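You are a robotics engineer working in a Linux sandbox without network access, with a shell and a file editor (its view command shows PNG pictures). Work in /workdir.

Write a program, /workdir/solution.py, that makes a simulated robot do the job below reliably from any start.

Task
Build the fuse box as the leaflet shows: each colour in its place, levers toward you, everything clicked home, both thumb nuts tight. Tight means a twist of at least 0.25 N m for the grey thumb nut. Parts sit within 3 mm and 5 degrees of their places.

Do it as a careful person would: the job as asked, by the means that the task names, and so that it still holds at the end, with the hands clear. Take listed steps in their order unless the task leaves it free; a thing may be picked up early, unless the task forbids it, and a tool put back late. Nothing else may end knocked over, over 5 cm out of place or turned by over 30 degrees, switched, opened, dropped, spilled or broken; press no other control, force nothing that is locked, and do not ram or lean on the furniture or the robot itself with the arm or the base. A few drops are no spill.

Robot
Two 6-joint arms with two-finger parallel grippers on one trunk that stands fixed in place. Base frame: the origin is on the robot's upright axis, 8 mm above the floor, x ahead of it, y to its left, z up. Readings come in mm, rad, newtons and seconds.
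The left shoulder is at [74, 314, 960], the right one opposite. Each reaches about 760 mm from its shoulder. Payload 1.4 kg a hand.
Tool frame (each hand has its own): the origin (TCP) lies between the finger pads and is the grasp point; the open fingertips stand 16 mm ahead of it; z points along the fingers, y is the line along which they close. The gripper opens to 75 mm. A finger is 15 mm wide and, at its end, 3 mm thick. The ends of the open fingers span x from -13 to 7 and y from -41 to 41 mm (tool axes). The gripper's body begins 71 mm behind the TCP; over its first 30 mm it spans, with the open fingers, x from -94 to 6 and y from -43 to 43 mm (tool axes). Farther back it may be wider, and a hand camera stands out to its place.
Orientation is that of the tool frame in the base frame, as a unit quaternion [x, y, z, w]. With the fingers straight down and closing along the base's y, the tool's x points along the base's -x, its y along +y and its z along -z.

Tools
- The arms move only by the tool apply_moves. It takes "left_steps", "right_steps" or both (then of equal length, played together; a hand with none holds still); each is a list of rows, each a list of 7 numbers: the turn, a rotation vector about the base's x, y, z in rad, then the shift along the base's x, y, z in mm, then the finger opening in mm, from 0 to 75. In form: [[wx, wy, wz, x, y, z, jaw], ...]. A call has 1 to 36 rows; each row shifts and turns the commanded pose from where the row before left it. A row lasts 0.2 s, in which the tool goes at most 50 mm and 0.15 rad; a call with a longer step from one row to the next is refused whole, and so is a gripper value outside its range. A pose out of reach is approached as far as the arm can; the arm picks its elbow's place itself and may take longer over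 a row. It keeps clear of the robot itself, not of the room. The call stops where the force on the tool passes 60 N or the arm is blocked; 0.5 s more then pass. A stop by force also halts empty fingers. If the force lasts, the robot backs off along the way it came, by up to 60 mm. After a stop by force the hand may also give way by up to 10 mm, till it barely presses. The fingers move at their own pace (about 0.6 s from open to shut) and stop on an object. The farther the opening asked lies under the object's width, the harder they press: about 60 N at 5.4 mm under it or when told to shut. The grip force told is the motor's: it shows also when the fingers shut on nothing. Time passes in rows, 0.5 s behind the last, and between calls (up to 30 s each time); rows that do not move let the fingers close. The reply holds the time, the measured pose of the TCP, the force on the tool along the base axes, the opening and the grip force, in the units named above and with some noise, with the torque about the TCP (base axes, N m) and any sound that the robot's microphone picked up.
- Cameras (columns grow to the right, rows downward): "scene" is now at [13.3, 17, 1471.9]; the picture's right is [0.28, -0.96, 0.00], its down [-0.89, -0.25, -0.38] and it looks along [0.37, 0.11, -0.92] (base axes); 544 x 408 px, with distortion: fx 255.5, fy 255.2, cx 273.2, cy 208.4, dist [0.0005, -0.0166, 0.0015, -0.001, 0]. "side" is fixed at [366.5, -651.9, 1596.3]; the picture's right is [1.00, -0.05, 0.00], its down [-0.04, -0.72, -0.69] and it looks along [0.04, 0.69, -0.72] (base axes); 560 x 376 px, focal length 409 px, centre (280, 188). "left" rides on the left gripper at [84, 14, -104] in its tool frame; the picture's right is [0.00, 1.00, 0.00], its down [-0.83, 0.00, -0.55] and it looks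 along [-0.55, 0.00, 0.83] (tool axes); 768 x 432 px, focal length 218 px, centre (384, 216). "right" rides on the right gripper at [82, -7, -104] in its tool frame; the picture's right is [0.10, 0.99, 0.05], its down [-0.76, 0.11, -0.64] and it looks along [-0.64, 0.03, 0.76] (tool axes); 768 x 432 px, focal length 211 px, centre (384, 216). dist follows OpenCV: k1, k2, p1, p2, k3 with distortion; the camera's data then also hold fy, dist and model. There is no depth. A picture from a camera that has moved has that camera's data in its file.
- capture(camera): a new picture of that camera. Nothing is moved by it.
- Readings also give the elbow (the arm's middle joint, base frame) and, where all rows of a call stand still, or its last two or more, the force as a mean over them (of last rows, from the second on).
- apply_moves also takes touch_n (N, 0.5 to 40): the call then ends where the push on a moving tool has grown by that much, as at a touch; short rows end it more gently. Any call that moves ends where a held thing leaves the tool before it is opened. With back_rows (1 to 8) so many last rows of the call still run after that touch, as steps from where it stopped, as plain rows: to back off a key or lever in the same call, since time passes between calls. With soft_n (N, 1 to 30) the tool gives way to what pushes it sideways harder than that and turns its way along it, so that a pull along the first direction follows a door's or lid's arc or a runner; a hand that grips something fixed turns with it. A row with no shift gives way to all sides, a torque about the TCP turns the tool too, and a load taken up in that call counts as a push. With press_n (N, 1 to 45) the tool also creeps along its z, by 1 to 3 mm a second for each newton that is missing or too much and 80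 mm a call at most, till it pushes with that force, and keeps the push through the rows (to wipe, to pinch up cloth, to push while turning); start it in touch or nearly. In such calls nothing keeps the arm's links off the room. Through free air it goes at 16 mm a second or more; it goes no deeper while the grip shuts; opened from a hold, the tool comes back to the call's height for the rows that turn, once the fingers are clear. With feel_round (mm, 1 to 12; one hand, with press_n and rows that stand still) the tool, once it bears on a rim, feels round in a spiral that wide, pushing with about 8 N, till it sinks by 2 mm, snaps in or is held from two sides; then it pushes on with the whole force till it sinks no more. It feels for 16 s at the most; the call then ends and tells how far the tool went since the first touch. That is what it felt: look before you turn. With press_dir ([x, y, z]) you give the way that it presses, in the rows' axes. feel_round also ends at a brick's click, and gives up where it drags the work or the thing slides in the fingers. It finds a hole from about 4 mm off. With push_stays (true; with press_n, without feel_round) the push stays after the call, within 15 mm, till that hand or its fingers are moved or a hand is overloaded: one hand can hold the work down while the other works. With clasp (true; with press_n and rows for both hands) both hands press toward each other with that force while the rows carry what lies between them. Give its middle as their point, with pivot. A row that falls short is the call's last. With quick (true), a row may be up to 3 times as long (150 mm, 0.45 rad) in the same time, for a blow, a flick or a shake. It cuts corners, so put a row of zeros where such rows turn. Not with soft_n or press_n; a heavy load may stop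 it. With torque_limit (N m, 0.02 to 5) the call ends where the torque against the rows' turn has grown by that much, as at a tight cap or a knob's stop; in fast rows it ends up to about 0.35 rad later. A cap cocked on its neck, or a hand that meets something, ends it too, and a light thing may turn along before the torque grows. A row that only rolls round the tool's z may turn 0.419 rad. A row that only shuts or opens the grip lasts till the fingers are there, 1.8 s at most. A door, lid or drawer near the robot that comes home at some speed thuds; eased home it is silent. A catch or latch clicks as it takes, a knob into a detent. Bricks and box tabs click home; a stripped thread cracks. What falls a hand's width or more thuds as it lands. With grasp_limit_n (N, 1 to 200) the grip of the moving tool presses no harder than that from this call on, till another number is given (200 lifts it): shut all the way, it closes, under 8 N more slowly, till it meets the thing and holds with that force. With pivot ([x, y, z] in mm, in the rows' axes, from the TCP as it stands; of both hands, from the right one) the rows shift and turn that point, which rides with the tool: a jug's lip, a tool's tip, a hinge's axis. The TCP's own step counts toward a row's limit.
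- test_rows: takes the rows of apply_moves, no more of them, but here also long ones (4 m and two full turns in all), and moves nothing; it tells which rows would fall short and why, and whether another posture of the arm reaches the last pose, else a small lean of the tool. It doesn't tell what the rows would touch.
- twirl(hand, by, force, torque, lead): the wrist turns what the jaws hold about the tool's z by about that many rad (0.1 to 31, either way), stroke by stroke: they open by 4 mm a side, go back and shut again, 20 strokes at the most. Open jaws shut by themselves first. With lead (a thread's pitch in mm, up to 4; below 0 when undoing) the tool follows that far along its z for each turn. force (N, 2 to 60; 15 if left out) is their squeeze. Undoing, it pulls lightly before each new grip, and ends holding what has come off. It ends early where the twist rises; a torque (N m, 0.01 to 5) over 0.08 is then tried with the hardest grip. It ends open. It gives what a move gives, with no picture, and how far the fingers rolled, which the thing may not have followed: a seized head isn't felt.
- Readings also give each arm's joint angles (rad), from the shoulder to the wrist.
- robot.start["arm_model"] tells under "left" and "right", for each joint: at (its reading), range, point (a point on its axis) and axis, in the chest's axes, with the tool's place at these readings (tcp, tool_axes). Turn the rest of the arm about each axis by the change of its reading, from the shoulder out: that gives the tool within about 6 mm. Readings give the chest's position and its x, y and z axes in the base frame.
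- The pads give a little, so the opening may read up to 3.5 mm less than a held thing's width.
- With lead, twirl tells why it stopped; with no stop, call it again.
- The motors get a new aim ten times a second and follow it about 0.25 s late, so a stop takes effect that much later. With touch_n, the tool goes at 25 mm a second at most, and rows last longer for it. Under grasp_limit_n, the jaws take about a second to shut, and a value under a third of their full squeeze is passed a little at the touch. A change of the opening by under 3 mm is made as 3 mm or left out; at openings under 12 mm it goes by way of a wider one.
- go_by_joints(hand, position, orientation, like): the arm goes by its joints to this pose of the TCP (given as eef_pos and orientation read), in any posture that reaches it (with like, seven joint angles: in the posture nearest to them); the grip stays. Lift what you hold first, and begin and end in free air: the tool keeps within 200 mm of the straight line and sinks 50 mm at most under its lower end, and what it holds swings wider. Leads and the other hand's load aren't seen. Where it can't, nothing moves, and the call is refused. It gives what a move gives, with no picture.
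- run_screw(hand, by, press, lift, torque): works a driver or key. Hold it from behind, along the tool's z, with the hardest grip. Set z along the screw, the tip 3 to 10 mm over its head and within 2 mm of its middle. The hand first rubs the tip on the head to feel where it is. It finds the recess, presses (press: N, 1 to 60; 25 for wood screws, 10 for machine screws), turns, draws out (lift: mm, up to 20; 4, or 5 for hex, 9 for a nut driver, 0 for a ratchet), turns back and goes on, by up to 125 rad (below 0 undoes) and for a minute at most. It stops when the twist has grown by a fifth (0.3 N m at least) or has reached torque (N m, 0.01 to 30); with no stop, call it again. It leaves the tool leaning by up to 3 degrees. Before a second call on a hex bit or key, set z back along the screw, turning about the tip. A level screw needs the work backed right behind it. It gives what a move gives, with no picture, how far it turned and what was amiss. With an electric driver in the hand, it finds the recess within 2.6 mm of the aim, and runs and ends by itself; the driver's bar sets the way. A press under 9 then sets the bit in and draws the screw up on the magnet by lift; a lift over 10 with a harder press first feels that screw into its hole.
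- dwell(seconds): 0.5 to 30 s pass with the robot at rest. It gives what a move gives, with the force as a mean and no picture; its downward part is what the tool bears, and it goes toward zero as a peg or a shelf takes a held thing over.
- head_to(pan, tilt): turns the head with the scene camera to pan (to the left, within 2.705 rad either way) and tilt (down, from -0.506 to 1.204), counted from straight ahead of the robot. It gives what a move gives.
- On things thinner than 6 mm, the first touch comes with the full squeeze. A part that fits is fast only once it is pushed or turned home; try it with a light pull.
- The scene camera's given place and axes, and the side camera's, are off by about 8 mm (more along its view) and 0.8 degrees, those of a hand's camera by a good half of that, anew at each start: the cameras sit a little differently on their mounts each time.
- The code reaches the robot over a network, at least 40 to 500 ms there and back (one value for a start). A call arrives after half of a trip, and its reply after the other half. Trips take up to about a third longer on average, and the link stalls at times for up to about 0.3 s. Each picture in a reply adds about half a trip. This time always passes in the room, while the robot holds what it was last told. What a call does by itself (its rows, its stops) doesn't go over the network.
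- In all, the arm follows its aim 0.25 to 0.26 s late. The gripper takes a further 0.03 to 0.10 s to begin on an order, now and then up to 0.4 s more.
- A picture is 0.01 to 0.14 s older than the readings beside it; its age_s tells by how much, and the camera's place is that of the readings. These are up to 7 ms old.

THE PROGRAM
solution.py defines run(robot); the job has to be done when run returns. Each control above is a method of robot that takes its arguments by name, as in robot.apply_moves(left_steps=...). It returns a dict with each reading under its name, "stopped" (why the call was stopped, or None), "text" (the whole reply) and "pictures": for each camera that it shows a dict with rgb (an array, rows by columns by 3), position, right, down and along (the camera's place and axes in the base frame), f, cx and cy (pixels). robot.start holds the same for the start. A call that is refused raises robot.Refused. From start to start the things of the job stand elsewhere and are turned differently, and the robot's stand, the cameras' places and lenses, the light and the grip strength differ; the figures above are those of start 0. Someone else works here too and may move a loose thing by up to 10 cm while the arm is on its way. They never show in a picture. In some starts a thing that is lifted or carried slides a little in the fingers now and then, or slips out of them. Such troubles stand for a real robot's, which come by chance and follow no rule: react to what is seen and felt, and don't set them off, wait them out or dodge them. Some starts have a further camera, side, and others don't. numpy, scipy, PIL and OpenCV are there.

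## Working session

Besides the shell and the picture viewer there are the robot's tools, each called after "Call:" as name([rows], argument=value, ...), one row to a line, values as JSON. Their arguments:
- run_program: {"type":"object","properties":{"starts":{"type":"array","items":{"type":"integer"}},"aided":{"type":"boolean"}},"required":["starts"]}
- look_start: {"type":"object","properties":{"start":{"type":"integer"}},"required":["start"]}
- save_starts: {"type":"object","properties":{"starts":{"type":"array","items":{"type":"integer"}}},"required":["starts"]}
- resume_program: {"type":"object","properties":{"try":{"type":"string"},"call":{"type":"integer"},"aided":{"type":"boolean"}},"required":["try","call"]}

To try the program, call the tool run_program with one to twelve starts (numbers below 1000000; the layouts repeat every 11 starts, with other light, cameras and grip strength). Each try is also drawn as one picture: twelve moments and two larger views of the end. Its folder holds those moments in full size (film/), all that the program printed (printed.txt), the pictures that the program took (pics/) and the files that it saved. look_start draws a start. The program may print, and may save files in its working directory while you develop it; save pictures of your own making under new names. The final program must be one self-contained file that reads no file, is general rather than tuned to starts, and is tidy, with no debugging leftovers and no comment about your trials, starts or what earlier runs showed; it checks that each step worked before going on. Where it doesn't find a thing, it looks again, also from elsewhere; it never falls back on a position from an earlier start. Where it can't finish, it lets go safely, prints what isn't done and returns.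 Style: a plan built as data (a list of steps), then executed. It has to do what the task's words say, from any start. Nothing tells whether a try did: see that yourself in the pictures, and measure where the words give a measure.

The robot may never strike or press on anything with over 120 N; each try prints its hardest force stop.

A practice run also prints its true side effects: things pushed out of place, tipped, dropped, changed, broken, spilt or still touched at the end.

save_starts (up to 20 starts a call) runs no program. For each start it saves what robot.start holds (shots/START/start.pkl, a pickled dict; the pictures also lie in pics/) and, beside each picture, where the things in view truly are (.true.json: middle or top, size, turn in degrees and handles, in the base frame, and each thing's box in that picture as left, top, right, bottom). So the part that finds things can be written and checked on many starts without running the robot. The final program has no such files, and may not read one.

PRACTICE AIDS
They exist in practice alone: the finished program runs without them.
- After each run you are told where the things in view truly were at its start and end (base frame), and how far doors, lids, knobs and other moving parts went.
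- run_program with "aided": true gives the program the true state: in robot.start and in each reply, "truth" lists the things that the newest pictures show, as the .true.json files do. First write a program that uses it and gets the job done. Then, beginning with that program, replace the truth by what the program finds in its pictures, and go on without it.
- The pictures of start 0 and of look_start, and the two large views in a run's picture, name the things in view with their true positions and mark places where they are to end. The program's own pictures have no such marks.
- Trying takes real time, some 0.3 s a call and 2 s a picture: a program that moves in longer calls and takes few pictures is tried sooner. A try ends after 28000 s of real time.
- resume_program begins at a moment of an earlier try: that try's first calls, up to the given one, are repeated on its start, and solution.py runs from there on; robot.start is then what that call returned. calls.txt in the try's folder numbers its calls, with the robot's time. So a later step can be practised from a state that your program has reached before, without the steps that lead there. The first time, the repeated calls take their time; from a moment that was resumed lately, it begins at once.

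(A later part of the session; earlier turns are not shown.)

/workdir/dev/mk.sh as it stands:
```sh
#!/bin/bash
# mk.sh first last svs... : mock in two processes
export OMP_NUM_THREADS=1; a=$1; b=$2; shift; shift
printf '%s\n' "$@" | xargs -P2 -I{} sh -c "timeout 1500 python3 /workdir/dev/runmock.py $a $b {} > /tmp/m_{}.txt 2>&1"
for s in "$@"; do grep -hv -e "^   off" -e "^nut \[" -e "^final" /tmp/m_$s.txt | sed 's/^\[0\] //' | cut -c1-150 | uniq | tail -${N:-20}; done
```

```bash
cd /workdir && cat src/f_find.py
```

```text
# --------------------------------------------------------------------------------------------
# Finding things by their colours
# --------------------------------------------------------------------------------------------

BINS = (24, 56, 56)     # brightness and two hues
GROUND = ('wood', 'table', 'mat')


def colour_codes(rgb):
    light, *hues = np.moveaxis(np.log(rgb + 25) @ HUE_AXES, -1, 0)
    stretch = 27 / np.sqrt(np.hypot(*hues) + 0.12)
    places = [(light - 5.8) * 6] + [hue * stretch + 28 for hue in hues]
    return np.ravel_multi_index([place.astype(np.int32) for place in places], BINS, mode='clip')


def detail(rgb):
    tones = np.log(rgb + 25) @ HUE_AXES
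    return cv2.GaussianBlur(tones, (0, 0), 0.8) - cv2.GaussianBlur(tones, (0, 0), 2.5)


def colour_odds(name, rgb):
    """Log odds of each colour code for a paint on faces that look sideways, and on faces that look up."""
    chance, tables, ground = np.random.default_rng(0), [], name in GROUND
    doubt, shadow = (0.1, 0.65) if ground else (0.25, 0.3)
    for level, wander, bounce, gloss in ((0.56, 0.33, 0.085 if name == 'white' else 0.14, 0.02), (1, 0.17, 0.02, 0.08)):
        a, b, c, d, e = chance.normal(size=(5, 20000, 1))
        colour = np.mean(rgb) + (rgb - np.mean(rgb)) * np.exp(doubt * a)
        colour += chance.normal(size=colour.shape) * 0.2 * doubt * np.ptp(rgb)
        warmth = (bounce * abs(c) + 0.02 * np.roll(c, 1) - 0.01) * [0.8, 0, -1]
        colour *= level * np.exp(wander * b - shadow * np.maximum(e - 0.3, 0) + warmth)
        colour += (230 - colour) * gloss * np.maximum(d, 0) ** 2 * (not ground)
        if name == 'fir':       # it shows in thin lines only, which blend with what is around
            colour += (colour[:, 1:2] * [1.25, 1, 0.45] - colour) * np.clip(0.15 + 0.25 * np.roll(d, 2), 0, 0.6)
            colour *= np.exp(0.3 * d) * 0.8 / np.sqrt(level)
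            colour += (PAINTS['wood'] - colour) * np.clip(0.2 * np.roll(d, 1), 0, 0.4)
        codes = colour_codes(np.clip(colour + chance.normal(size=colour.shape) * 2, 0, 255))
        density = gaussian_filter(np.bincount(codes, minlength=np.prod(BINS)).reshape(BINS).astype(float), 0.7)
        tables.append(np.log(60 * density / density.max() + 1).ravel())
    if name == 'slate':     # it mirrors what is over it, which may be a dark hand
        tables[1] = np.maximum(tables[1], tables[0] - 0.5)
    return np.array(tables, np.float32)


@cache
def palette_odds(palette):
    return np.array([colour_odds(name, rgb) for name, rgb in zip(PAINTS, palette)])


def learn_colours(views, items):
    """From known items: gains that make a camera's white white, and the paints as it then shows them."""
    seen = {name: [] for name in ('white',) + GROUND}
    for view in views:
        drawing = Drawing(view, items + view.own, fine=1)
        paint = (drawing.paint * (drawing.rise > 0.9))[drawing.face]
        for name, found in seen.items():
            found.append(view.rgb[cv2.erode((paint == PAINT[name]).astype(np.uint8), np.ones((3, 3))) > 0][::7])
    palette = np.array(list(PAINTS.values()), np.float32)
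    white = np.vstack(seen.pop('white'))
    cast = np.median(unit(white[white.max(1) <= max(250, np.percentile(white.max(1), 10))]), axis=0)
    gain = palette[PAINT['white']] / cast / np.percentile(np.linalg.norm(white, axis=1), 60)
    for name, found in seen.items():
        found = np.vstack(found) * gain
        hues = (np.log(found + 25) @ HUE_AXES)[:, 1:]
        commonest = np.median(hues, axis=0)
        for _ in range(6):
            near = np.linalg.norm(hues - commonest, axis=1)
            near = near <= np.percentile(near, 35)
            commonest = hues[near].mean(0)
        palette[PAINT[name]] = np.percentile(found[near], 60, axis=0)
    return gain.astype(np.float32), palette


class Search:
    """Looks in several views for what the known items leave unexplained."""

    def __init__(self, views, world, without=()):
        self.views, self.world, self.chance = views, world, world.chance
        self.level = world.board.pose[2, 3]
        self.codes = [colour_codes(view.rgb).astype(np.int32) for view in views]
        self.odds = [palette_odds(tuple(map(tuple, view.palette))) for view in views]
        self.explain(world.items(without))

    def ground(self, points):
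        return self.world.ground(points)

    def explain(self, items):
        self.items, self.known, self.nearness = items, [], []
        for view, code, odds in zip(self.views, self.codes, self.odds):
            drawing = Drawing(view, items + view.own, fine=1)
            paint = drawing.paint[drawing.face]
            known = odds[paint, (drawing.rise > 0.7).astype(int)[drawing.face], code]
            known = np.where(paint > 0, known, odds[1:].max((0, 1))[code] - 0.5)
            self.known.append(np.maximum(known, 0.7))
            self.nearness.append(drawing.nearness)

    def score(self, shape, poses, count=240):
        """From -1 to 1: how much better the pictures are explained with the shape at each pose."""
        points, normals, paints = (a[:count] for a in shape.dots)
        points, normals = np.c_[points, np.ones(len(points))].T.astype(np.float32), normals.T.astype(np.float32)
        looks = (2 * paints + (poses[:, 2, :3] @ normals > 0.7)) * np.prod(BINS)
        total, weight = np.outer([-0.03, 0.1], np.full(len(poses), len(paints)))
        for view, code, odds, known, nearness in zip(self.views, self.codes, self.odds, self.known, self.nearness):
            M = (inv(view.pose) @ poses)[:, :3].astype(np.float32)
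            middle = view.pixels(M[:, :, 3])
            some = np.flatnonzero((M[:, 2, 3] > 40) & (abs(middle - view.centre) < view.size * 0.6).all(1))
            local, facing = M[some] @ points, M[some, :, :3] @ normals
            near = 1 / np.maximum(local[:, 2], 10)
            u, v = ((local[:, k] * near * view.f + view.centre[k]).astype(np.int32) for k in (0, 1))
            inside = (u >= 0) & (u < view.size[0]) & (v >= 0) & (v < view.size[1])
            at = (v * view.size[0] + u) * inside
            share = np.maximum(-(local * facing).sum(1), 0) / (local ** 2).sum(1) * view.f
            share *= inside & (nearness.take(at) * (local[:, 2] - 6) < 1)
            gain = np.clip((odds.take(looks[some] + code.take(at)) - known.take(at)) / 2.5, -1, 1)
            total[some] += (share * gain).sum(1)
            weight[some] += share.sum(1)
        return total / weight

    def agreement(self, shape, poses):
        """How well the pictures agree with drawings of the shape at poses in one spot: by colours, and by fine detail."""
        (gains, areas, products, powers), power = np.zeros((4, len(poses))), 0
        for view, code, odds, known in zip(self.views, self.codes, self.odds, self.known):
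            if not view.shows(apply(poses[0], shape.middle)):
                continue
            (u0, v0), (u1, v1) = window = view.window([(shape, T) for T in poses], 4)
            drawings = [Drawing(view, [(shape, T)] + self.items + view.own, window) for T in poses]
            region = cv2.dilate(np.uint8([drawing.mask(0) for drawing in drawings]).max(0), np.ones((5, 5))) > 0
            seen, code, known = detail(view.rgb[v0:v1, u0:u1])[region], code[v0:v1, u0:u1], known[v0:v1, u0:u1]
            power += np.vdot(seen, seen)
            for k, drawing in enumerate(drawings):
                face, drawn = drawing.face[::2, ::2], detail(drawing.rgb)[region]
                gain = odds[drawing.paint[face], (drawing.rise > 0.7).astype(int)[face], code] - known
                gain = np.where(np.isin(drawing.paint[face], FICKLE), np.maximum(2.5 - known, 0), gain)[drawing.mask(0)]
                gains[k] += np.clip(gain / 2.5, -1, 1).sum()
                areas[k] += len(gain)
                products[k] += np.vdot(drawn, seen)
                powers[k] += np.vdot(drawn, drawn)
        return 1.4 * gains / (areas.max() + 20) + products / np.sqrt(powers * power + 1e-6)

    def in_the_open(self, shape, poses):
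        centres = poses[:, :3] @ [*shape.middle, 1]
        return np.all([(abs(apply(inv(T), centres + up * UP) - other.middle) > other.high - other.middle - 2).any(1)
                       for other, T in self.items if other.radius < 200 for up in (0, 20)], axis=0)

    def merit(self, shape, rests, poses, count=240):
        """The score, less something for poses that lean, float or sink."""
        corners = poses[:, :3, :3] @ shape.corners[::3].T + poses[:, :3, 3:]
        level = self.ground(corners.transpose(0, 2, 1).reshape(-1, 3))[0].reshape(corners[:, 2].shape)
        height = (corners[:, 2] - level).min(1)
        lean = 1 - (poses[:, 2, :3] @ np.array(rests)[:, 2, :3].T).max(1)
        return self.score(shape, poses, count) - np.minimum(5 * lean, 0.1) - np.minimum((height - 1) ** 2 / 250, 0.6)

    def guesses(self, shape, rests, paint, count):
        """Resting poses that put a point of this paint on an unexplained pixel of its colour."""
        poses = [np.zeros((0, 4, 4))]
        points, normals, paints = shape.dots
        pairs = np.argwhere((np.array(rests)[:, 2, :3] @ normals.T > (0.5 if paint == 'white' else -0.5)) & (paints == PAINT[paint]))
        for view, code, odds, known in zip(self.views, self.codes, self.odds, self.known):
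            own = odds[PAINT[paint], 1] if paint == 'white' else odds[PAINT[paint]].max(0)
            likely = (own > odds[1:].max((0, 1)) - 2)[code] & (own[code] > known + 1.5)
            pixels = np.argwhere(likely)[:, ::-1] + 0.5
            spots = view.on_level(pixels, self.level + 20)
            pixels = pixels[self.ground(spots)[1] & (np.linalg.norm(spots - view.pose[:3, 3], axis=1) < 900)]
            if len(pixels) < 3 or not len(pairs):
                continue
            n = min(count // len(self.views), 50 * len(pixels))
            pixels = pixels[self.chance.integers(len(pixels), size=n)]
            rest, point = pairs[self.chance.integers(len(pairs), size=n)].T
            T = np.array(rests)[rest]
            T[:, :3, :3] = Rotation.from_rotvec(self.chance.uniform(0, 2 * np.pi, (n, 1)) * UP).as_matrix() @ T[:, :3, :3]
            arm = np.einsum('nij,nj->ni', T[:, :3, :3], points[point])
            rise = arm[:, 2:] - (T[:, 2, :3] @ shape.corners.T).min(1, keepdims=True)
            level = self.ground(view.on_level(pixels, self.level + rise))[0]
            T[:, :3, 3] = view.on_level(pixels, level[:, None] + rise) - arm
            poses.append(T[self.ground(T[:, :3, 3])[1]])
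        return np.concatenate(poses)

    def improve(self, shape, rests, T):
        """Climbs from a pose to the best one nearby."""
        middle = shift(shape.middle)
        for size in (1.0, 0.8, 0.6, 0.45, 0.3, 0.2):
            steps = self.chance.normal(size=(160, 6)) * self.freedom(shape) * size
            steps[0] = 0
            poses = np.tile(T @ middle, (len(steps), 1, 1))
            poses[:, :3, :3] = Rotation.from_rotvec(steps[:, 3:]).as_matrix() @ poses[:, :3, :3]
            poses[:, :3, 3] += steps[:, :3]
            best = np.argsort(-self.merit(shape, rests, poses @ inv(middle), 140))[:5]
            T = nudge(T @ middle, steps[best].mean(0)) @ inv(middle)
        return T

    @staticmethod
    def freedom(shape):
        """How far a roughly known pose may be off."""
        return np.r_[5, 5, 2, np.array([2, 2, 7]) / max(shape.radius, 20)]

    def settle(self, shape, T, reaches=(5, 3, 2)):
        """Fits a pose to the edges in the nearest views.  Gives it with the share of edges that were found."""
        centre = apply(T, shape.middle)
        views = sorted((v for v in self.views if v.shows(centre)), key=lambda v: np.linalg.norm(v.pose[:3, 3] - centre))
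        for reach in reaches:
            sets = [Edges(Drawing(view, [(shape, T)] + self.items + view.own, view.window([(shape, T)], 8)), 0, reach)
                    for view in views[:7]]
            A = screws(inv(T) @ shift(centre)) * self.freedom(shape) * max(0.7, reach / 6)
            x, _, support = adjust([[edges for edges in sets if len(edges.points)]], [T], np.zeros(6), A @ A.T)
            T = T @ twist(x)
        return T, support[0]

    def best(self, shape, rests, poses, count=8):
        """The best pose near any of these, with its merit by colours and by edges."""
        poses = poses[self.in_the_open(shape, poses)]
        for dots, kept in ((16, 5000), (60, 500), (240, 500)):
            poses = poses[np.argsort(-self.score(shape, poses, dots))[:kept]]
        found, tried = [], np.zeros(len(poses))
        while len(poses) and len(found) < 2 * count:
            found.append(self.improve(shape, rests, poses[0]))
            away = np.linalg.norm((poses - poses[0])[:, :3] @ [*shape.middle, 1], axis=1)
            alike = (poses[:, :3, :3] * poses[0, :3, :3]).sum((1, 2)) > 2.5
            tried += away < 50
            keep = ((away > 0.4 * shape.radius) | ~alike) & (tried < 5 + count * (away.max() < 50))
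            poses, tried = poses[keep], tried[keep]
        found = np.reshape(found, (-1, 4, 4))
        scores = self.merit(shape, rests, found) - 2 * ~self.in_the_open(shape, found)
        best = [self.settle(shape, found[i]) for i in np.argsort(-scores)[:count] if scores[i] > -0.05]
        best = [(self.merit(shape, rests, T[None])[0] + 2 * support, T) for T, support in best
                if support > 0.1 and self.in_the_open(shape, T[None])[0]]
        return max(best, key=lambda pair: pair[0], default=(0, None))

    def find(self, part, rests, paints, enough):
        """Where a part lies, if it is in sight.  Where it seems to be, all ways of lying are tried."""
        shape = part.shape
        merit, T = self.best(shape, rests, np.concatenate([self.guesses(shape, rests, paint, 30000) for paint in paints]))
        if 0.2 < merit < 1:
            x, y, _ = centre = apply(T, shape.middle)
            poses = np.array([turn('z', a) @ rest @ shift(-shape.middle) for rest in rests for a in range(0, 360, 5)])
            poses[:, 2, 3] += self.ground(centre)[0] - (poses[:, 2, :3] @ shape.corners.T + poses[:, 2, 3:]).min(1)
            poses = np.concatenate([shift(x + a, y + b, 0) @ poses for a in range(-8, 9, 4) for b in range(-8, 9, 4)])
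            merit, T = max((merit, T), self.best(shape, rests, poses), key=lambda pair: pair[0])
        return T if merit > enough else None

    def rivals(self, part):
        """The poses that look like a part's own, and for each how much better it agrees with the pictures."""
        shape, kind, T = part.shape, KINDS[part.kind], part.pose
        poses = np.array([T] + [T @ A for A in kind.look_alikes])
        floor = self.world.ground(apply(T, shape.corners))[0].min()

        def heights():
            return (poses[:, 2, :3] @ shape.corners.T).min(1) + poses[:, 2, 3] - floor

        if isinstance(part.parent, Hand):
            misfits = [abs(np.ptp(apply(inv(part.parent.pose) @ U, shape.corners)[:, 1]) - part.parent.width) for U in poses]
            possible = np.array(misfits) < misfits[0] + 1.5
        else:
            ups = np.array([(rest @ twin)[2, :3] for rest in kind.rests for twin in kind.twins])
            possible = np.r_[True, (poses[1:, 2, :3] @ ups.T).max(1) > 0.8]
            sight = min((view.pose[:3, 3] - part.centre for view in self.views), key=np.linalg.norm)
            poses[:, :3, 3] += np.outer(heights().clip(0, max(heights()[0], 0)) - heights(), sight / sight[2])
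        worth = np.full(len(poses), -np.inf)
        for k in np.flatnonzero(possible):
            poses[k], worth[k] = self.settle(shape, poses[k])
        worth[possible] += self.agreement(shape, poses[possible])
        worth -= np.minimum(heights() + 1, 0) ** 2 / 100
        return poses[1:], np.maximum(worth[1:] - worth[0], -1)

    def out_of_step(self, part):
        """A better pose for a part, if the features that repeat along it have been matched one place off."""
        if period := KINDS[part.kind].period:
            poses, worth = zip(*(self.settle(part.shape, part.pose @ shift(k * period, 0, 0)) for k in (0, -1, 1)))
            best = np.argmax(self.agreement(part.shape, np.array(poses)) + worth + [0.1, 0, 0])
            return poses[best] if best else None

    def swung(self, part, pads):
        """The best pose for a part that may have swung round between the pads, and the share of its edges found."""
        slides = np.array([shift(x, 0, z) for x in range(-15, 16, 5) for z in range(-15, 16, 5)])
        poses = np.vstack([pads @ turn('y', angle) @ slides @ inv(pads) @ part.pose for angle in range(-120, 121, 4)])
        poses = poses[np.argsort(-self.score(part.shape, poses))[:24:3]]
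        return max((self.settle(part.shape, T, (10, 6, 3, 2)) for T in poses), key=lambda pair: pair[1])

    def has_moved(self, part):
        """Whether a part is plainly seen near by, but not where it was taken to be."""
        shape, kind = part.shape, KINDS[part.kind]
        T, support = self.settle(shape, part.pose)
        T = self.find(part, kind.rests, kind.paints, max(self.score(shape, T[None])[0] + 2 * support + 0.3, 0.6))
        return T is not None and 10 < cdist(apply(T, shape.corners), apply(part.pose, shape.corners)).min(1).max() < 150


class Rummage(Search):
    """A search for parts that have fallen into the box or onto other things, where they may lie at a slant."""

    @cached_property
    def relief(self):
        return self.world.relief()

    def ground(self, points):
        heights = self.relief.over(np.eye(4)[None], points.reshape(-1, 3), BARE).reshape(points.shape[:-1])
        level, in_bounds = self.world.ground(points)
        return np.maximum(points[..., 2] - heights, level), in_bounds

    def in_the_open(self, shape, poses):
        centres = poses[:, :3] @ [*shape.middle, 1]
        return centres[:, 2] > self.ground(centres)[0]

    @staticmethod
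    def freedom(shape):
        return np.r_[5, 5, 4, np.full(3, 7 / max(shape.radius, 20))]

    def find(self, part, rests, paints, enough):
        slants = [turn(axis, angle) for axis in 'xy' for angle in (-36, -18, 0, 18, 36)]
        return super().find(part, [slant @ rest for rest in KINDS[part.kind].rests for slant in slants], paints, enough + 0.1)


def from_above(view, image, z, x, y):
    """The image laid onto the level z, in steps of 3 mm."""
    X, Y = np.meshgrid(np.arange(*x, 3.0), np.arange(*y, 3.0), indexing='ij')
    return np.log(sample(image, view.project(np.dstack([X, Y, np.full(X.shape, z)]))) + 25)


def find_base(view, shapes, guess, distance, turns):
    """The base's rough pose near a guess, by comparing top views.  Gives the likeness and the pose."""
    x, y, z = guess[:3, 3].round() + 8 * UP
    seen = from_above(view, view.rgb, z, (x - 120 - distance, x + 120 + distance),
                      (y - 150 - distance, y + 150 + distance))
    found = []
    for angle in turns:
        T = guess @ turn('z', angle)
        drawn = Drawing(view, [(shape, T) for shape in shapes], fine=1).rgb
        model = from_above(view, drawn, z, (x - 120, x + 120), (y - 150, y + 150))
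        _, likeness, _, (j, i) = cv2.minMaxLoc(cv2.matchTemplate(seen, model, cv2.TM_CCOEFF_NORMED))
        found.append((likeness, shift(3 * i - distance, 3 * j - distance, 0) @ T))
    return max(found, key=lambda pair: pair[0])
```

```bash
cd /workdir && cat src/i_move.py
```

```text
# --------------------------------------------------------------------------------------------
# Moving and looking
# --------------------------------------------------------------------------------------------

TOUCH = 5.5     # N; an upward force over this is more than the joints' friction
TALLEST = 95    # how high a loose part may stand
DROOP = 0.06    # rad; how far a held part may come to hang down
DETOURS = [(0, 0), (60, 0), (0, 60), (60, 60), (120, 0), (0, 120), (120, 60)]   # toward the arm's root, away from the other hand


def between(A, B, mm, degrees=6.0):
    """Poses on the straight way from A to B, at most so far apart."""
    distance, angle = apart(A, B)
    count = int(max(distance / mm, angle / degrees)) + 1
    return [nudge(A, gap(A, B) * (k + 1) / count) for k in range(count)]


def swing(side, a, b, mm=42.0, degrees=7.8):
    """Poses on the way from one set of joint angles to another, at most so far apart."""
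    poses = linkage(side, np.linspace(a, b, 21))[0]
    distance, angle = np.max([apart(A, B) for A, B in zip(poses, poses[1:])], axis=0) * 20
    return list(linkage(side, np.linspace(a, b, int(max(distance / mm, angle / degrees)) + 2)[1:])[0])


def parking(hand):
    return facing(hand.side, [240, 520 * np.sign(ROOT[hand.side][1]), 970])


class Crew:
    """The robot's two hands at work in the world."""

    def __init__(self, robot):
        self.robot, self.world = robot, World(robot.start)
        self.hands = list(self.world.hands.values())
        self.clicked = False        # whether the part in work has been heard to click home, and not to pop out since

    def other(self, hand):
        return self.hands[hand is self.hands[0]]

    def play(self, hand, aims, rest=1, slack=14, **options):
        """Leads the hand through these aims, which are poses as the arm reads them."""
        aims = [hand.aim] + [T for A, B in zip([hand.aim, *aims], aims) for T in between(A, B, 48, 8.4)]
        aims += aims[-1:] * rest
        rows = [[*np.roll(gap(A, B), 3).tolist(), float(hand.jaw)] for A, B in zip(aims, aims[1:])]
        for first in range(0, len(rows), 36):
            hand.aim = aims[min(first + 36, len(rows))]
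            self.send(hand, rows[first:first + 36], **options)
            loaded = braced(hand.side, hand.reached, hand.force[2] * UP, PAD_MIDDLE)
            if apart(hand.reached, hand.aim)[0] > slack + max(2.5 * abs(hand.force[2]), 1.3 * apart(hand.reached, loaded)[0]):
                self.send(hand, [[0] * 6 + rows[-1][6:]] * 3)
                pushed = braced(hand.side, hand.reached, hand.force, PAD_MIDDLE)
                hand.aim = min(hand.aim, loaded if hand.force[2] > TOUCH else hand.reached, key=lambda T: apart(T, pushed))
                raise Setback(f'the {hand.side} arm fell short')
        if np.linalg.norm(hand.force) < TOUCH:      # the robot's own sum of all rows drifts
            hand.aim = nudge(hand.aim, 0.15 * gap(hand.aim, hand.reached))

    def send(self, hand, rows, **options):
        reply = self.robot.apply_moves(**{hand.side + '_steps': rows}, **options)
        for sound in re.findall('snap|click|pop', reply['text'].partition('heard')[2]):
            self.clicked = sound != 'pop'
        for each in self.hands:
            each.read(reply)
            if reply['stopped']:
                each.aim = each.reached
        if reply['stopped']:
            raise Setback(reply['stopped'].partition(';')[0])

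    def open(self, hand, width, **options):
        hand.jaw = min(width, 75.0)
        try:
            self.play(hand, [], rest=2, **options)
        except Setback:     # the jolt of the fingers can end a call
            self.play(hand, [], rest=2, **options)

    def aim_for(self, hand, T, spare=0.6):
        """The aim that brings the tool truly to a pose, or as near to it as the arm reaches with a margin to spare."""
        for _ in range(60):
            q, margin = hand.reach(T)
            if margin > spare:
                return linkage(hand.side, q)[0]
            if (q > LOWEST + 0.02).all() and (q < HIGHEST - 0.02).all():
                T = shift((margin - spare - 0.5) * unit((apply(T, WRIST) - ROOT[hand.side]) * [1, 1, 0])) @ T
            else:
                q = np.clip(q, LOWEST + 0.04, HIGHEST - 0.04)
                T = nudge(T, gap(T, hand.arm.place(q) @ hand.rel) * [0, 0, 0, 0.3, 0.3, 0.3])
        raise Setback('a pose is out of reach')

    def aimed_pose(self, hand):
        """Where the tool would truly be if it were at its aim."""
        return hand.arm.place(joints(hand.side, hand.aim)[0]) @ hand.rel

    def straight(self, hand, A, B, pace, spare=0.6):
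        aims = [self.aim_for(hand, T, spare) for T in [A] + between(A, B, pace)]
        return [T for a, b in zip(aims, aims[1:]) for T in between(a, b, 40)]

    def line(self, hand, T, pace=20.0, **options):
        return self.play(hand, self.straight(hand, self.aimed_pose(hand), T, pace), **options)

    def step(self, hand, vector, pace=20.0, **options):
        return self.line(hand, shift(vector) @ self.aimed_pose(hand), pace, **options)

    def settle(self, hand, T, tolerance, points=None, tries=8):
        """Corrects the aim till the points (tool frame) are where this pose has them.  Returns their miss."""
        points = np.array([[0, -15, TIP], [0, 15, TIP]]) if points is None else points
        lags = []
        for attempt in range(tries + 1):
            miss = np.linalg.norm((apply(T, points) - apply(hand.pose, points)) * [1, 1, 0.5], axis=1).max()
            lags.append(np.linalg.norm(gap(hand.pose, self.aimed_pose(hand))[:2]))
            held_up = hand.force[2] > TOUCH or lags[-1] > lags[0] + 3.5
            if miss < tolerance * (1 + 0.05 * attempt) or attempt == tries or held_up:
                return miss
            self.line(hand, nudge(self.aimed_pose(hand), gap(hand.pose, T) * (0.9 if miss > 2 else 0.65)))

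    def room_between(self, hand, poses, sunk=0.0):
        """For each pose of a hand, about its distance from the other arm, even if that sinks so far.

        The robot keeps its arms apart as it reads them, so that counts as well as where they truly are."""
        other = self.other(hand)
        true = [poses, np.array([other.pose, raised(other.pose, -sunk)])]
        read = [linkage(each.side, each.reach(T)[0])[0] for each, T in zip((hand, other), true)]
        return np.min([least_gap(arm_balls(hand.side, A), arm_balls(other.side, B)) for A, B in (true, read)], axis=(0, 2))

    def free(self, hand, poses, relief):
        """Whether the hand, with what it holds, is well clear of everything at each pose."""
        poses, part = np.array(poses), self.world.held_by(hand)
        widths = [hand.width] if part else np.linspace(0, max(hand.jaw, hand.width), 3)
        clear = np.isfinite(sum(relief.cost(poses, width, CLEAR) for width in widths))
        if part:
            points = apply(part.rel, skin([block(*zip(part.shape.low, part.shape.high), 'hand')], 12))
            clear &= (relief.over(poses, points, CLEAR) > DROOP * np.linalg.norm(points, axis=1)).all(1)
        return clear

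    def clear_above(self, hand, T, relief):
        """The lowest pose over T at which the hand is well clear."""
        poses = [raised(T, height) for height in range(0, 200, 4)]
        return poses[np.argmax(np.r_[self.free(hand, poses, relief)[:-1], True])]

    def way_to(self, hand, T, relief, sunk=0.0):
        """Aims that take the hand to a pose that is well clear, over what is in the way and round the other arm."""
        start = self.aimed_pose(hand)
        lifted = self.clear_above(hand, start, relief)
        rooms = self.room_between(hand, np.array([lifted, T]), sunk)
        enough = min(rooms[0] - 3, max(rooms[1] - 3, -5), 14 + sunk / 2)

        def detour(end, room, inward, aside, level):
            wrist = apply(end, WRIST)
            ways = unit(np.array([ROOT[hand.side] - wrist, wrist - apply(self.other(hand).pose, WRIST)]) * [1, 1, 0])
            return shift([inward, aside] @ ways * (room < 200) + max(level - end[2, 3], 0) * UP) @ end

        for sideways, extra in itertools.product(DETOURS, (-np.inf, 0, 25, 50, 80, 120, 170)):
            with suppress(Setback):
                level = max(lifted[2, 3], T[2, 3]) + extra
                A, B = (detour(end, room, *sideways, level) for end, room in zip((lifted, T), rooms))
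                up = self.straight(hand, start, lifted, 25) + self.straight(hand, lifted, A, 25, 2.7)
                a, b = (joints(hand.side, aim)[0] for aim in (up[-1], self.aim_for(hand, B, 2.7)))
                way = swing(hand.side, a + hand.arm.bends(a), b + hand.arm.bends(b), 10, 4)
                way = np.array(between(lifted, A, 10) + way + between(B, T, 10)[:-1])
                if self.room_between(hand, way, sunk).min() > enough:
                    free = self.free(hand, raised(way, 2), relief)
                    if free[min(np.argmax(free), 4):].all():
                        return up + swing(hand.side, a, b) + self.straight(hand, B, T, 25, 2.7)

    def travel(self, hand, T, relief):
        aims = self.way_to(hand, T, relief)
        if not aims:
            raise Setback(f'there is no free way for the {hand.side} hand')
        self.play(hand, aims)

    def park(self, hand):
        world = self.world
        if apart(hand.aim, parking(hand))[0] > 60:
            self.travel(hand, parking(hand), world.relief(extra=[world.unknown(TALLEST)] if world.strayed else []))

    def photo(self, hand):
        view = View(self.robot.capture(camera=hand.side)['pictures'][hand.side])
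        view.develop(hand.gain, hand.palette)
        return view

    def look(self, hand, *things):
        """Takes a picture and corrects the estimates by it.  The things named may have slid."""
        view = self.photo(hand)
        self.world.enter(hand, view)
        self.world.take_bearings(hand, view)
        for thing in things:
            self.world.catch_up(view, thing)
        self.world.observe(hand, view)
        return view

    def search_for(self, part, view):
        view.own = [item for item in view.own if item[0] is not part.shape]
        return Search([view], self.world, [part])

    def examine(self, hand, part):
        """Looks at a part from near by, to make sure of where and which way round it is."""
        view = self.look(hand, part)
        search = self.search_for(part, view)
        if part.shown >= 25:
            if not isinstance(part.parent, Hand) and (part.support < 0.12 or search.has_moved(part)):
                self.world.lose(part)
                raise Setback(f'the {part.kind} is not where it was')
            if not self.make_out(search, part):
                raise Setback(f'the {part.kind} is not as it seemed')
        return view

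    def make_out(self, search, part):
        """Adds what the views tell about how a part lies.  Tells whether the estimate stands."""
        poses, odds = search.rivals(part)
        part.doubts = np.maximum(part.doubts + odds, -1)
        if part.doubts.max() > 0.02:
            T, part.doubts = poses[part.doubts.argmax()], np.array([-min(part.doubts.max(), 0.15)])
        elif (T := search.out_of_step(part)) is None:
            return True
        self.world.put(part, T, part.parent, spread(1.0, 40 / part.shape.radius))
        return False

    def vantage(self, hand, target, distance, relief, toward=UP, unlike=()):
        """A tool pose whose camera sees the target from about this distance and direction, and its cost."""
        turns = np.array([turn('x', side) @ turn('y', -pitch) @ turn('z', roll) for side in (-50, -25, 0, 25, 50)
                          for pitch in range(-15, 61, 15) for roll in range(-105, 106, 30)])
        rays = unit(np.array([[0, -0.3, 1], [-0.5, -0.25, 1], [0.5, -0.25, 1]]))
        factors = np.repeat([1, 1.25, 1.55, 1.9], len(rays))
        aims = apply(hand.camera.rel, np.tile(rays, (4, 1)) * distance * factors[:, None])
        poses = (facing(hand.side, target) @ turns[:, None] @ np.array([shift(-aim) for aim in aims])).reshape(-1, 4, 4)
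        sight = (poses @ hand.camera.rel)[:, :3, 3] - target
        cost = 3 * np.tile(factors, len(turns)) - 4 * unit(sight) @ unit(toward) + reach_cost(hand, poses) * 2
        cost += 0.15 * abs(hand.reach(poses)[0] - hand.arm.q).max(1)
        for view in unlike:
            cost += 2.5 * np.exp(-(np.linalg.norm(unit(sight) - unit(view.pose[:3, 3] - target), axis=1) / 0.5) ** 2)
        some = np.argsort(cost)[:min(600, np.isfinite(cost).sum())]
        line = target + unit(sight[some])[:, None] * np.arange(25, 150, 8)[:, None]
        cost[some] += 4 * (relief.over(np.eye(4)[None], line.reshape(-1, 3), BARE).reshape(len(some), -1).min(1) < 0)
        for centre, radius in zip(apply(self.other(hand).pose, BALLS[2:, :3]), BALLS[2:, 3]):
            cost[some] += 2 * (np.linalg.norm(line - centre, axis=2).min(1) < 0.8 * radius)
        return poses[some], cost[some]

    def look_at(self, hand, target, distance, blind=False, **wishes):
        """Brings the camera before a target.  `blind`: keeps over the height that any part may have."""
        self.go_before(hand, target, distance, blind, **wishes)
        return self.look(hand)

    def go_before(self, hand, target, distance, blind=False, **wishes):
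        world = self.world
        poses, cost = self.vantage(hand, target, distance, world.relief(), **wishes)
        extra = [world.unknown(blind)] if blind else []
        extra += [(part.shape, part.pose) for part in [world.held_by(self.other(hand))] if part]
        relief = world.relief(extra=extra)
        if not world.held_by(hand):
            hand.jaw = 15.0
        room = self.room_between(hand, poses, 25)
        cost += relief.cost(poses, 15, WIDE) + np.where(room > 32, 40 / np.maximum(room, 32), np.inf)
        for k in np.argsort(cost)[:min(40, np.isfinite(cost).sum()):8]:
            aims = self.way_to(hand, poses[k], relief, 25)
            if aims:
                return self.play(hand, aims)
        raise Setback('there is no place to look from')

    def find_kit(self):
        """Takes the hands out of the way, and finds the box roughly with the head's camera."""
        world = self.world
        for hand in self.hands:
            self.play(hand, swing(hand.side, *(joints(hand.side, T)[0] for T in (hand.aim, parking(hand)))))
        for pan in (None, 0, -0.4, 0.4):
            if pan is not None:
                self.robot.head_to(pan=pan, tilt=1.1)
            view = View(self.robot.capture(camera='scene')['pictures']['scene'])
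            likeness, T = find_base(view, world.kit_shapes(), shift(480, 0, 748) @ turn('z', -90), 360, range(-40, 41, 4))
            if likeness > 0.45:
                world.put(world.board, T, None, spread(0, 0))
                return world.put(world.base, T, world.board, spread(0, 0))
        raise Setback('the box is not in sight')

    def tour(self, hand):
        """The spots that a hand looks at in a survey, with distances and directions."""
        k = -np.sign(ROOT[hand.side][1])
        spots = [(0, 0, 330, 0.3, -0.6), (0, 0, 280, 0.9, 0), (0, 0, 280, -0.3, -0.6), (70, 190, 250, 0, 0),
                 (230, 130, 260, -0.3, -0.1), (380, 130, 260, 0.5, -0.2), (400, -30, 260, 0.4, -0.2),
                 (300, -40, 250, 0, -0.7), (200, -70, 250, -0.2, 0)]
        board = self.world.board.pose
        return [(apply(board, [k * x, y, 10]), distance, board[:3, :3] @ [k * a, b, 1]) for x, y, distance, a, b in spots]

    def survey(self):
        """Learns the arms' errors, the kit's size and colours, and where the loose parts lie."""
        world, taken = self.world, []
        for part in world.parts:
            if part.parent is world.board:
                world.lose(part)
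        world.doubt()
        bare = all(part.rel is None for part in world.parts)
        for hand in self.hands:
            for number, (target, distance, toward) in enumerate(self.tour(hand)):
                self.go_before(hand, target, distance, TALLEST if number else TALLEST + 35, toward=toward)
                view = self.photo(hand)
                world.enter(hand, view)
                if bare and number < 3 and not (number and world.base.seen):
                    world.assume(hand, world.base, find_base(view, world.kit_shapes(), world.base.pose, 90, range(-9, 10, 3))[1])
                world.calibrate(hand, view)
                taken.append((hand, hand.width, view))
            self.park(hand)
            if bare:
                views = [view for each, _, view in taken if each is hand]
                gain, hand.palette = learn_colours(views, world.items())
                hand.gain = hand.gain * gain
                for view in views:
                    view.develop(gain, hand.palette)
        world.doubt()
        for play, (hand, width, view) in itertools.product((0, 1), taken):      # for the arms, then for the views' poses
            parked = hand.arm.q
            hand.open_to(width)
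            world.enter(hand, view)
            world.loosen(hand, play * spread(1, 0.25), hand.pose @ shift(WRIST))
            world.calibrate(hand, view)
            hand.arm.read(parked)
        world.fix_scale()
        search = Search([view for *_, view in taken], world)
        search.explain(world.items()[:-1])
        T, support = search.settle(Shape(leaflet_model(208, 'white')), world.scenery()[-1][1], (12, 12, 8, 5, 3))
        if support > 0.15:
            world.leaflet_rel = inv(world.board.pose) @ T
        self.spot(search, world.parts)

    def spot(self, search, parts):
        """Finds these parts in the search's views.  Devices that lie on their side are told apart last."""
        world = self.world
        for lying in (False, True):
            for part in parts:
                kind = KINDS[part.kind]
                if part.rel is not None:
                    continue
                search.explain(world.items())
                rests = kind.rests[:1] if part.kind in ROW and not lying else kind.rests
                T = search.find(part, rests, kind.paints + ('white',) * (lying and part.kind in ROW), 0.35 if lying else 0.45)
                if T is not None:
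                    world.put(part, T, world.board, spread(1.0, 40 / part.shape.radius))
                    part.doubts = np.array([kind.unlikeliness(T) - kind.unlikeliness(T @ A) for A in kind.look_alikes])
                    self.make_out(search, part)
```

```bash
cd /workdir && (N=200 dev/mk.sh 0 19 30_76 30_80 30_84 30_78 > /tmp/all.txt; grep -h -e ': ' -e FAIL -e calls /tmp/all.txt | head -60)
```

```text
start 30_76 calls 722 pics 298 time 138
start 30_80 calls 905 pics 372 time 259
start 30_84 calls 744 pics 310 time 201
start 30_78 calls 758 pics 322 time 189
```

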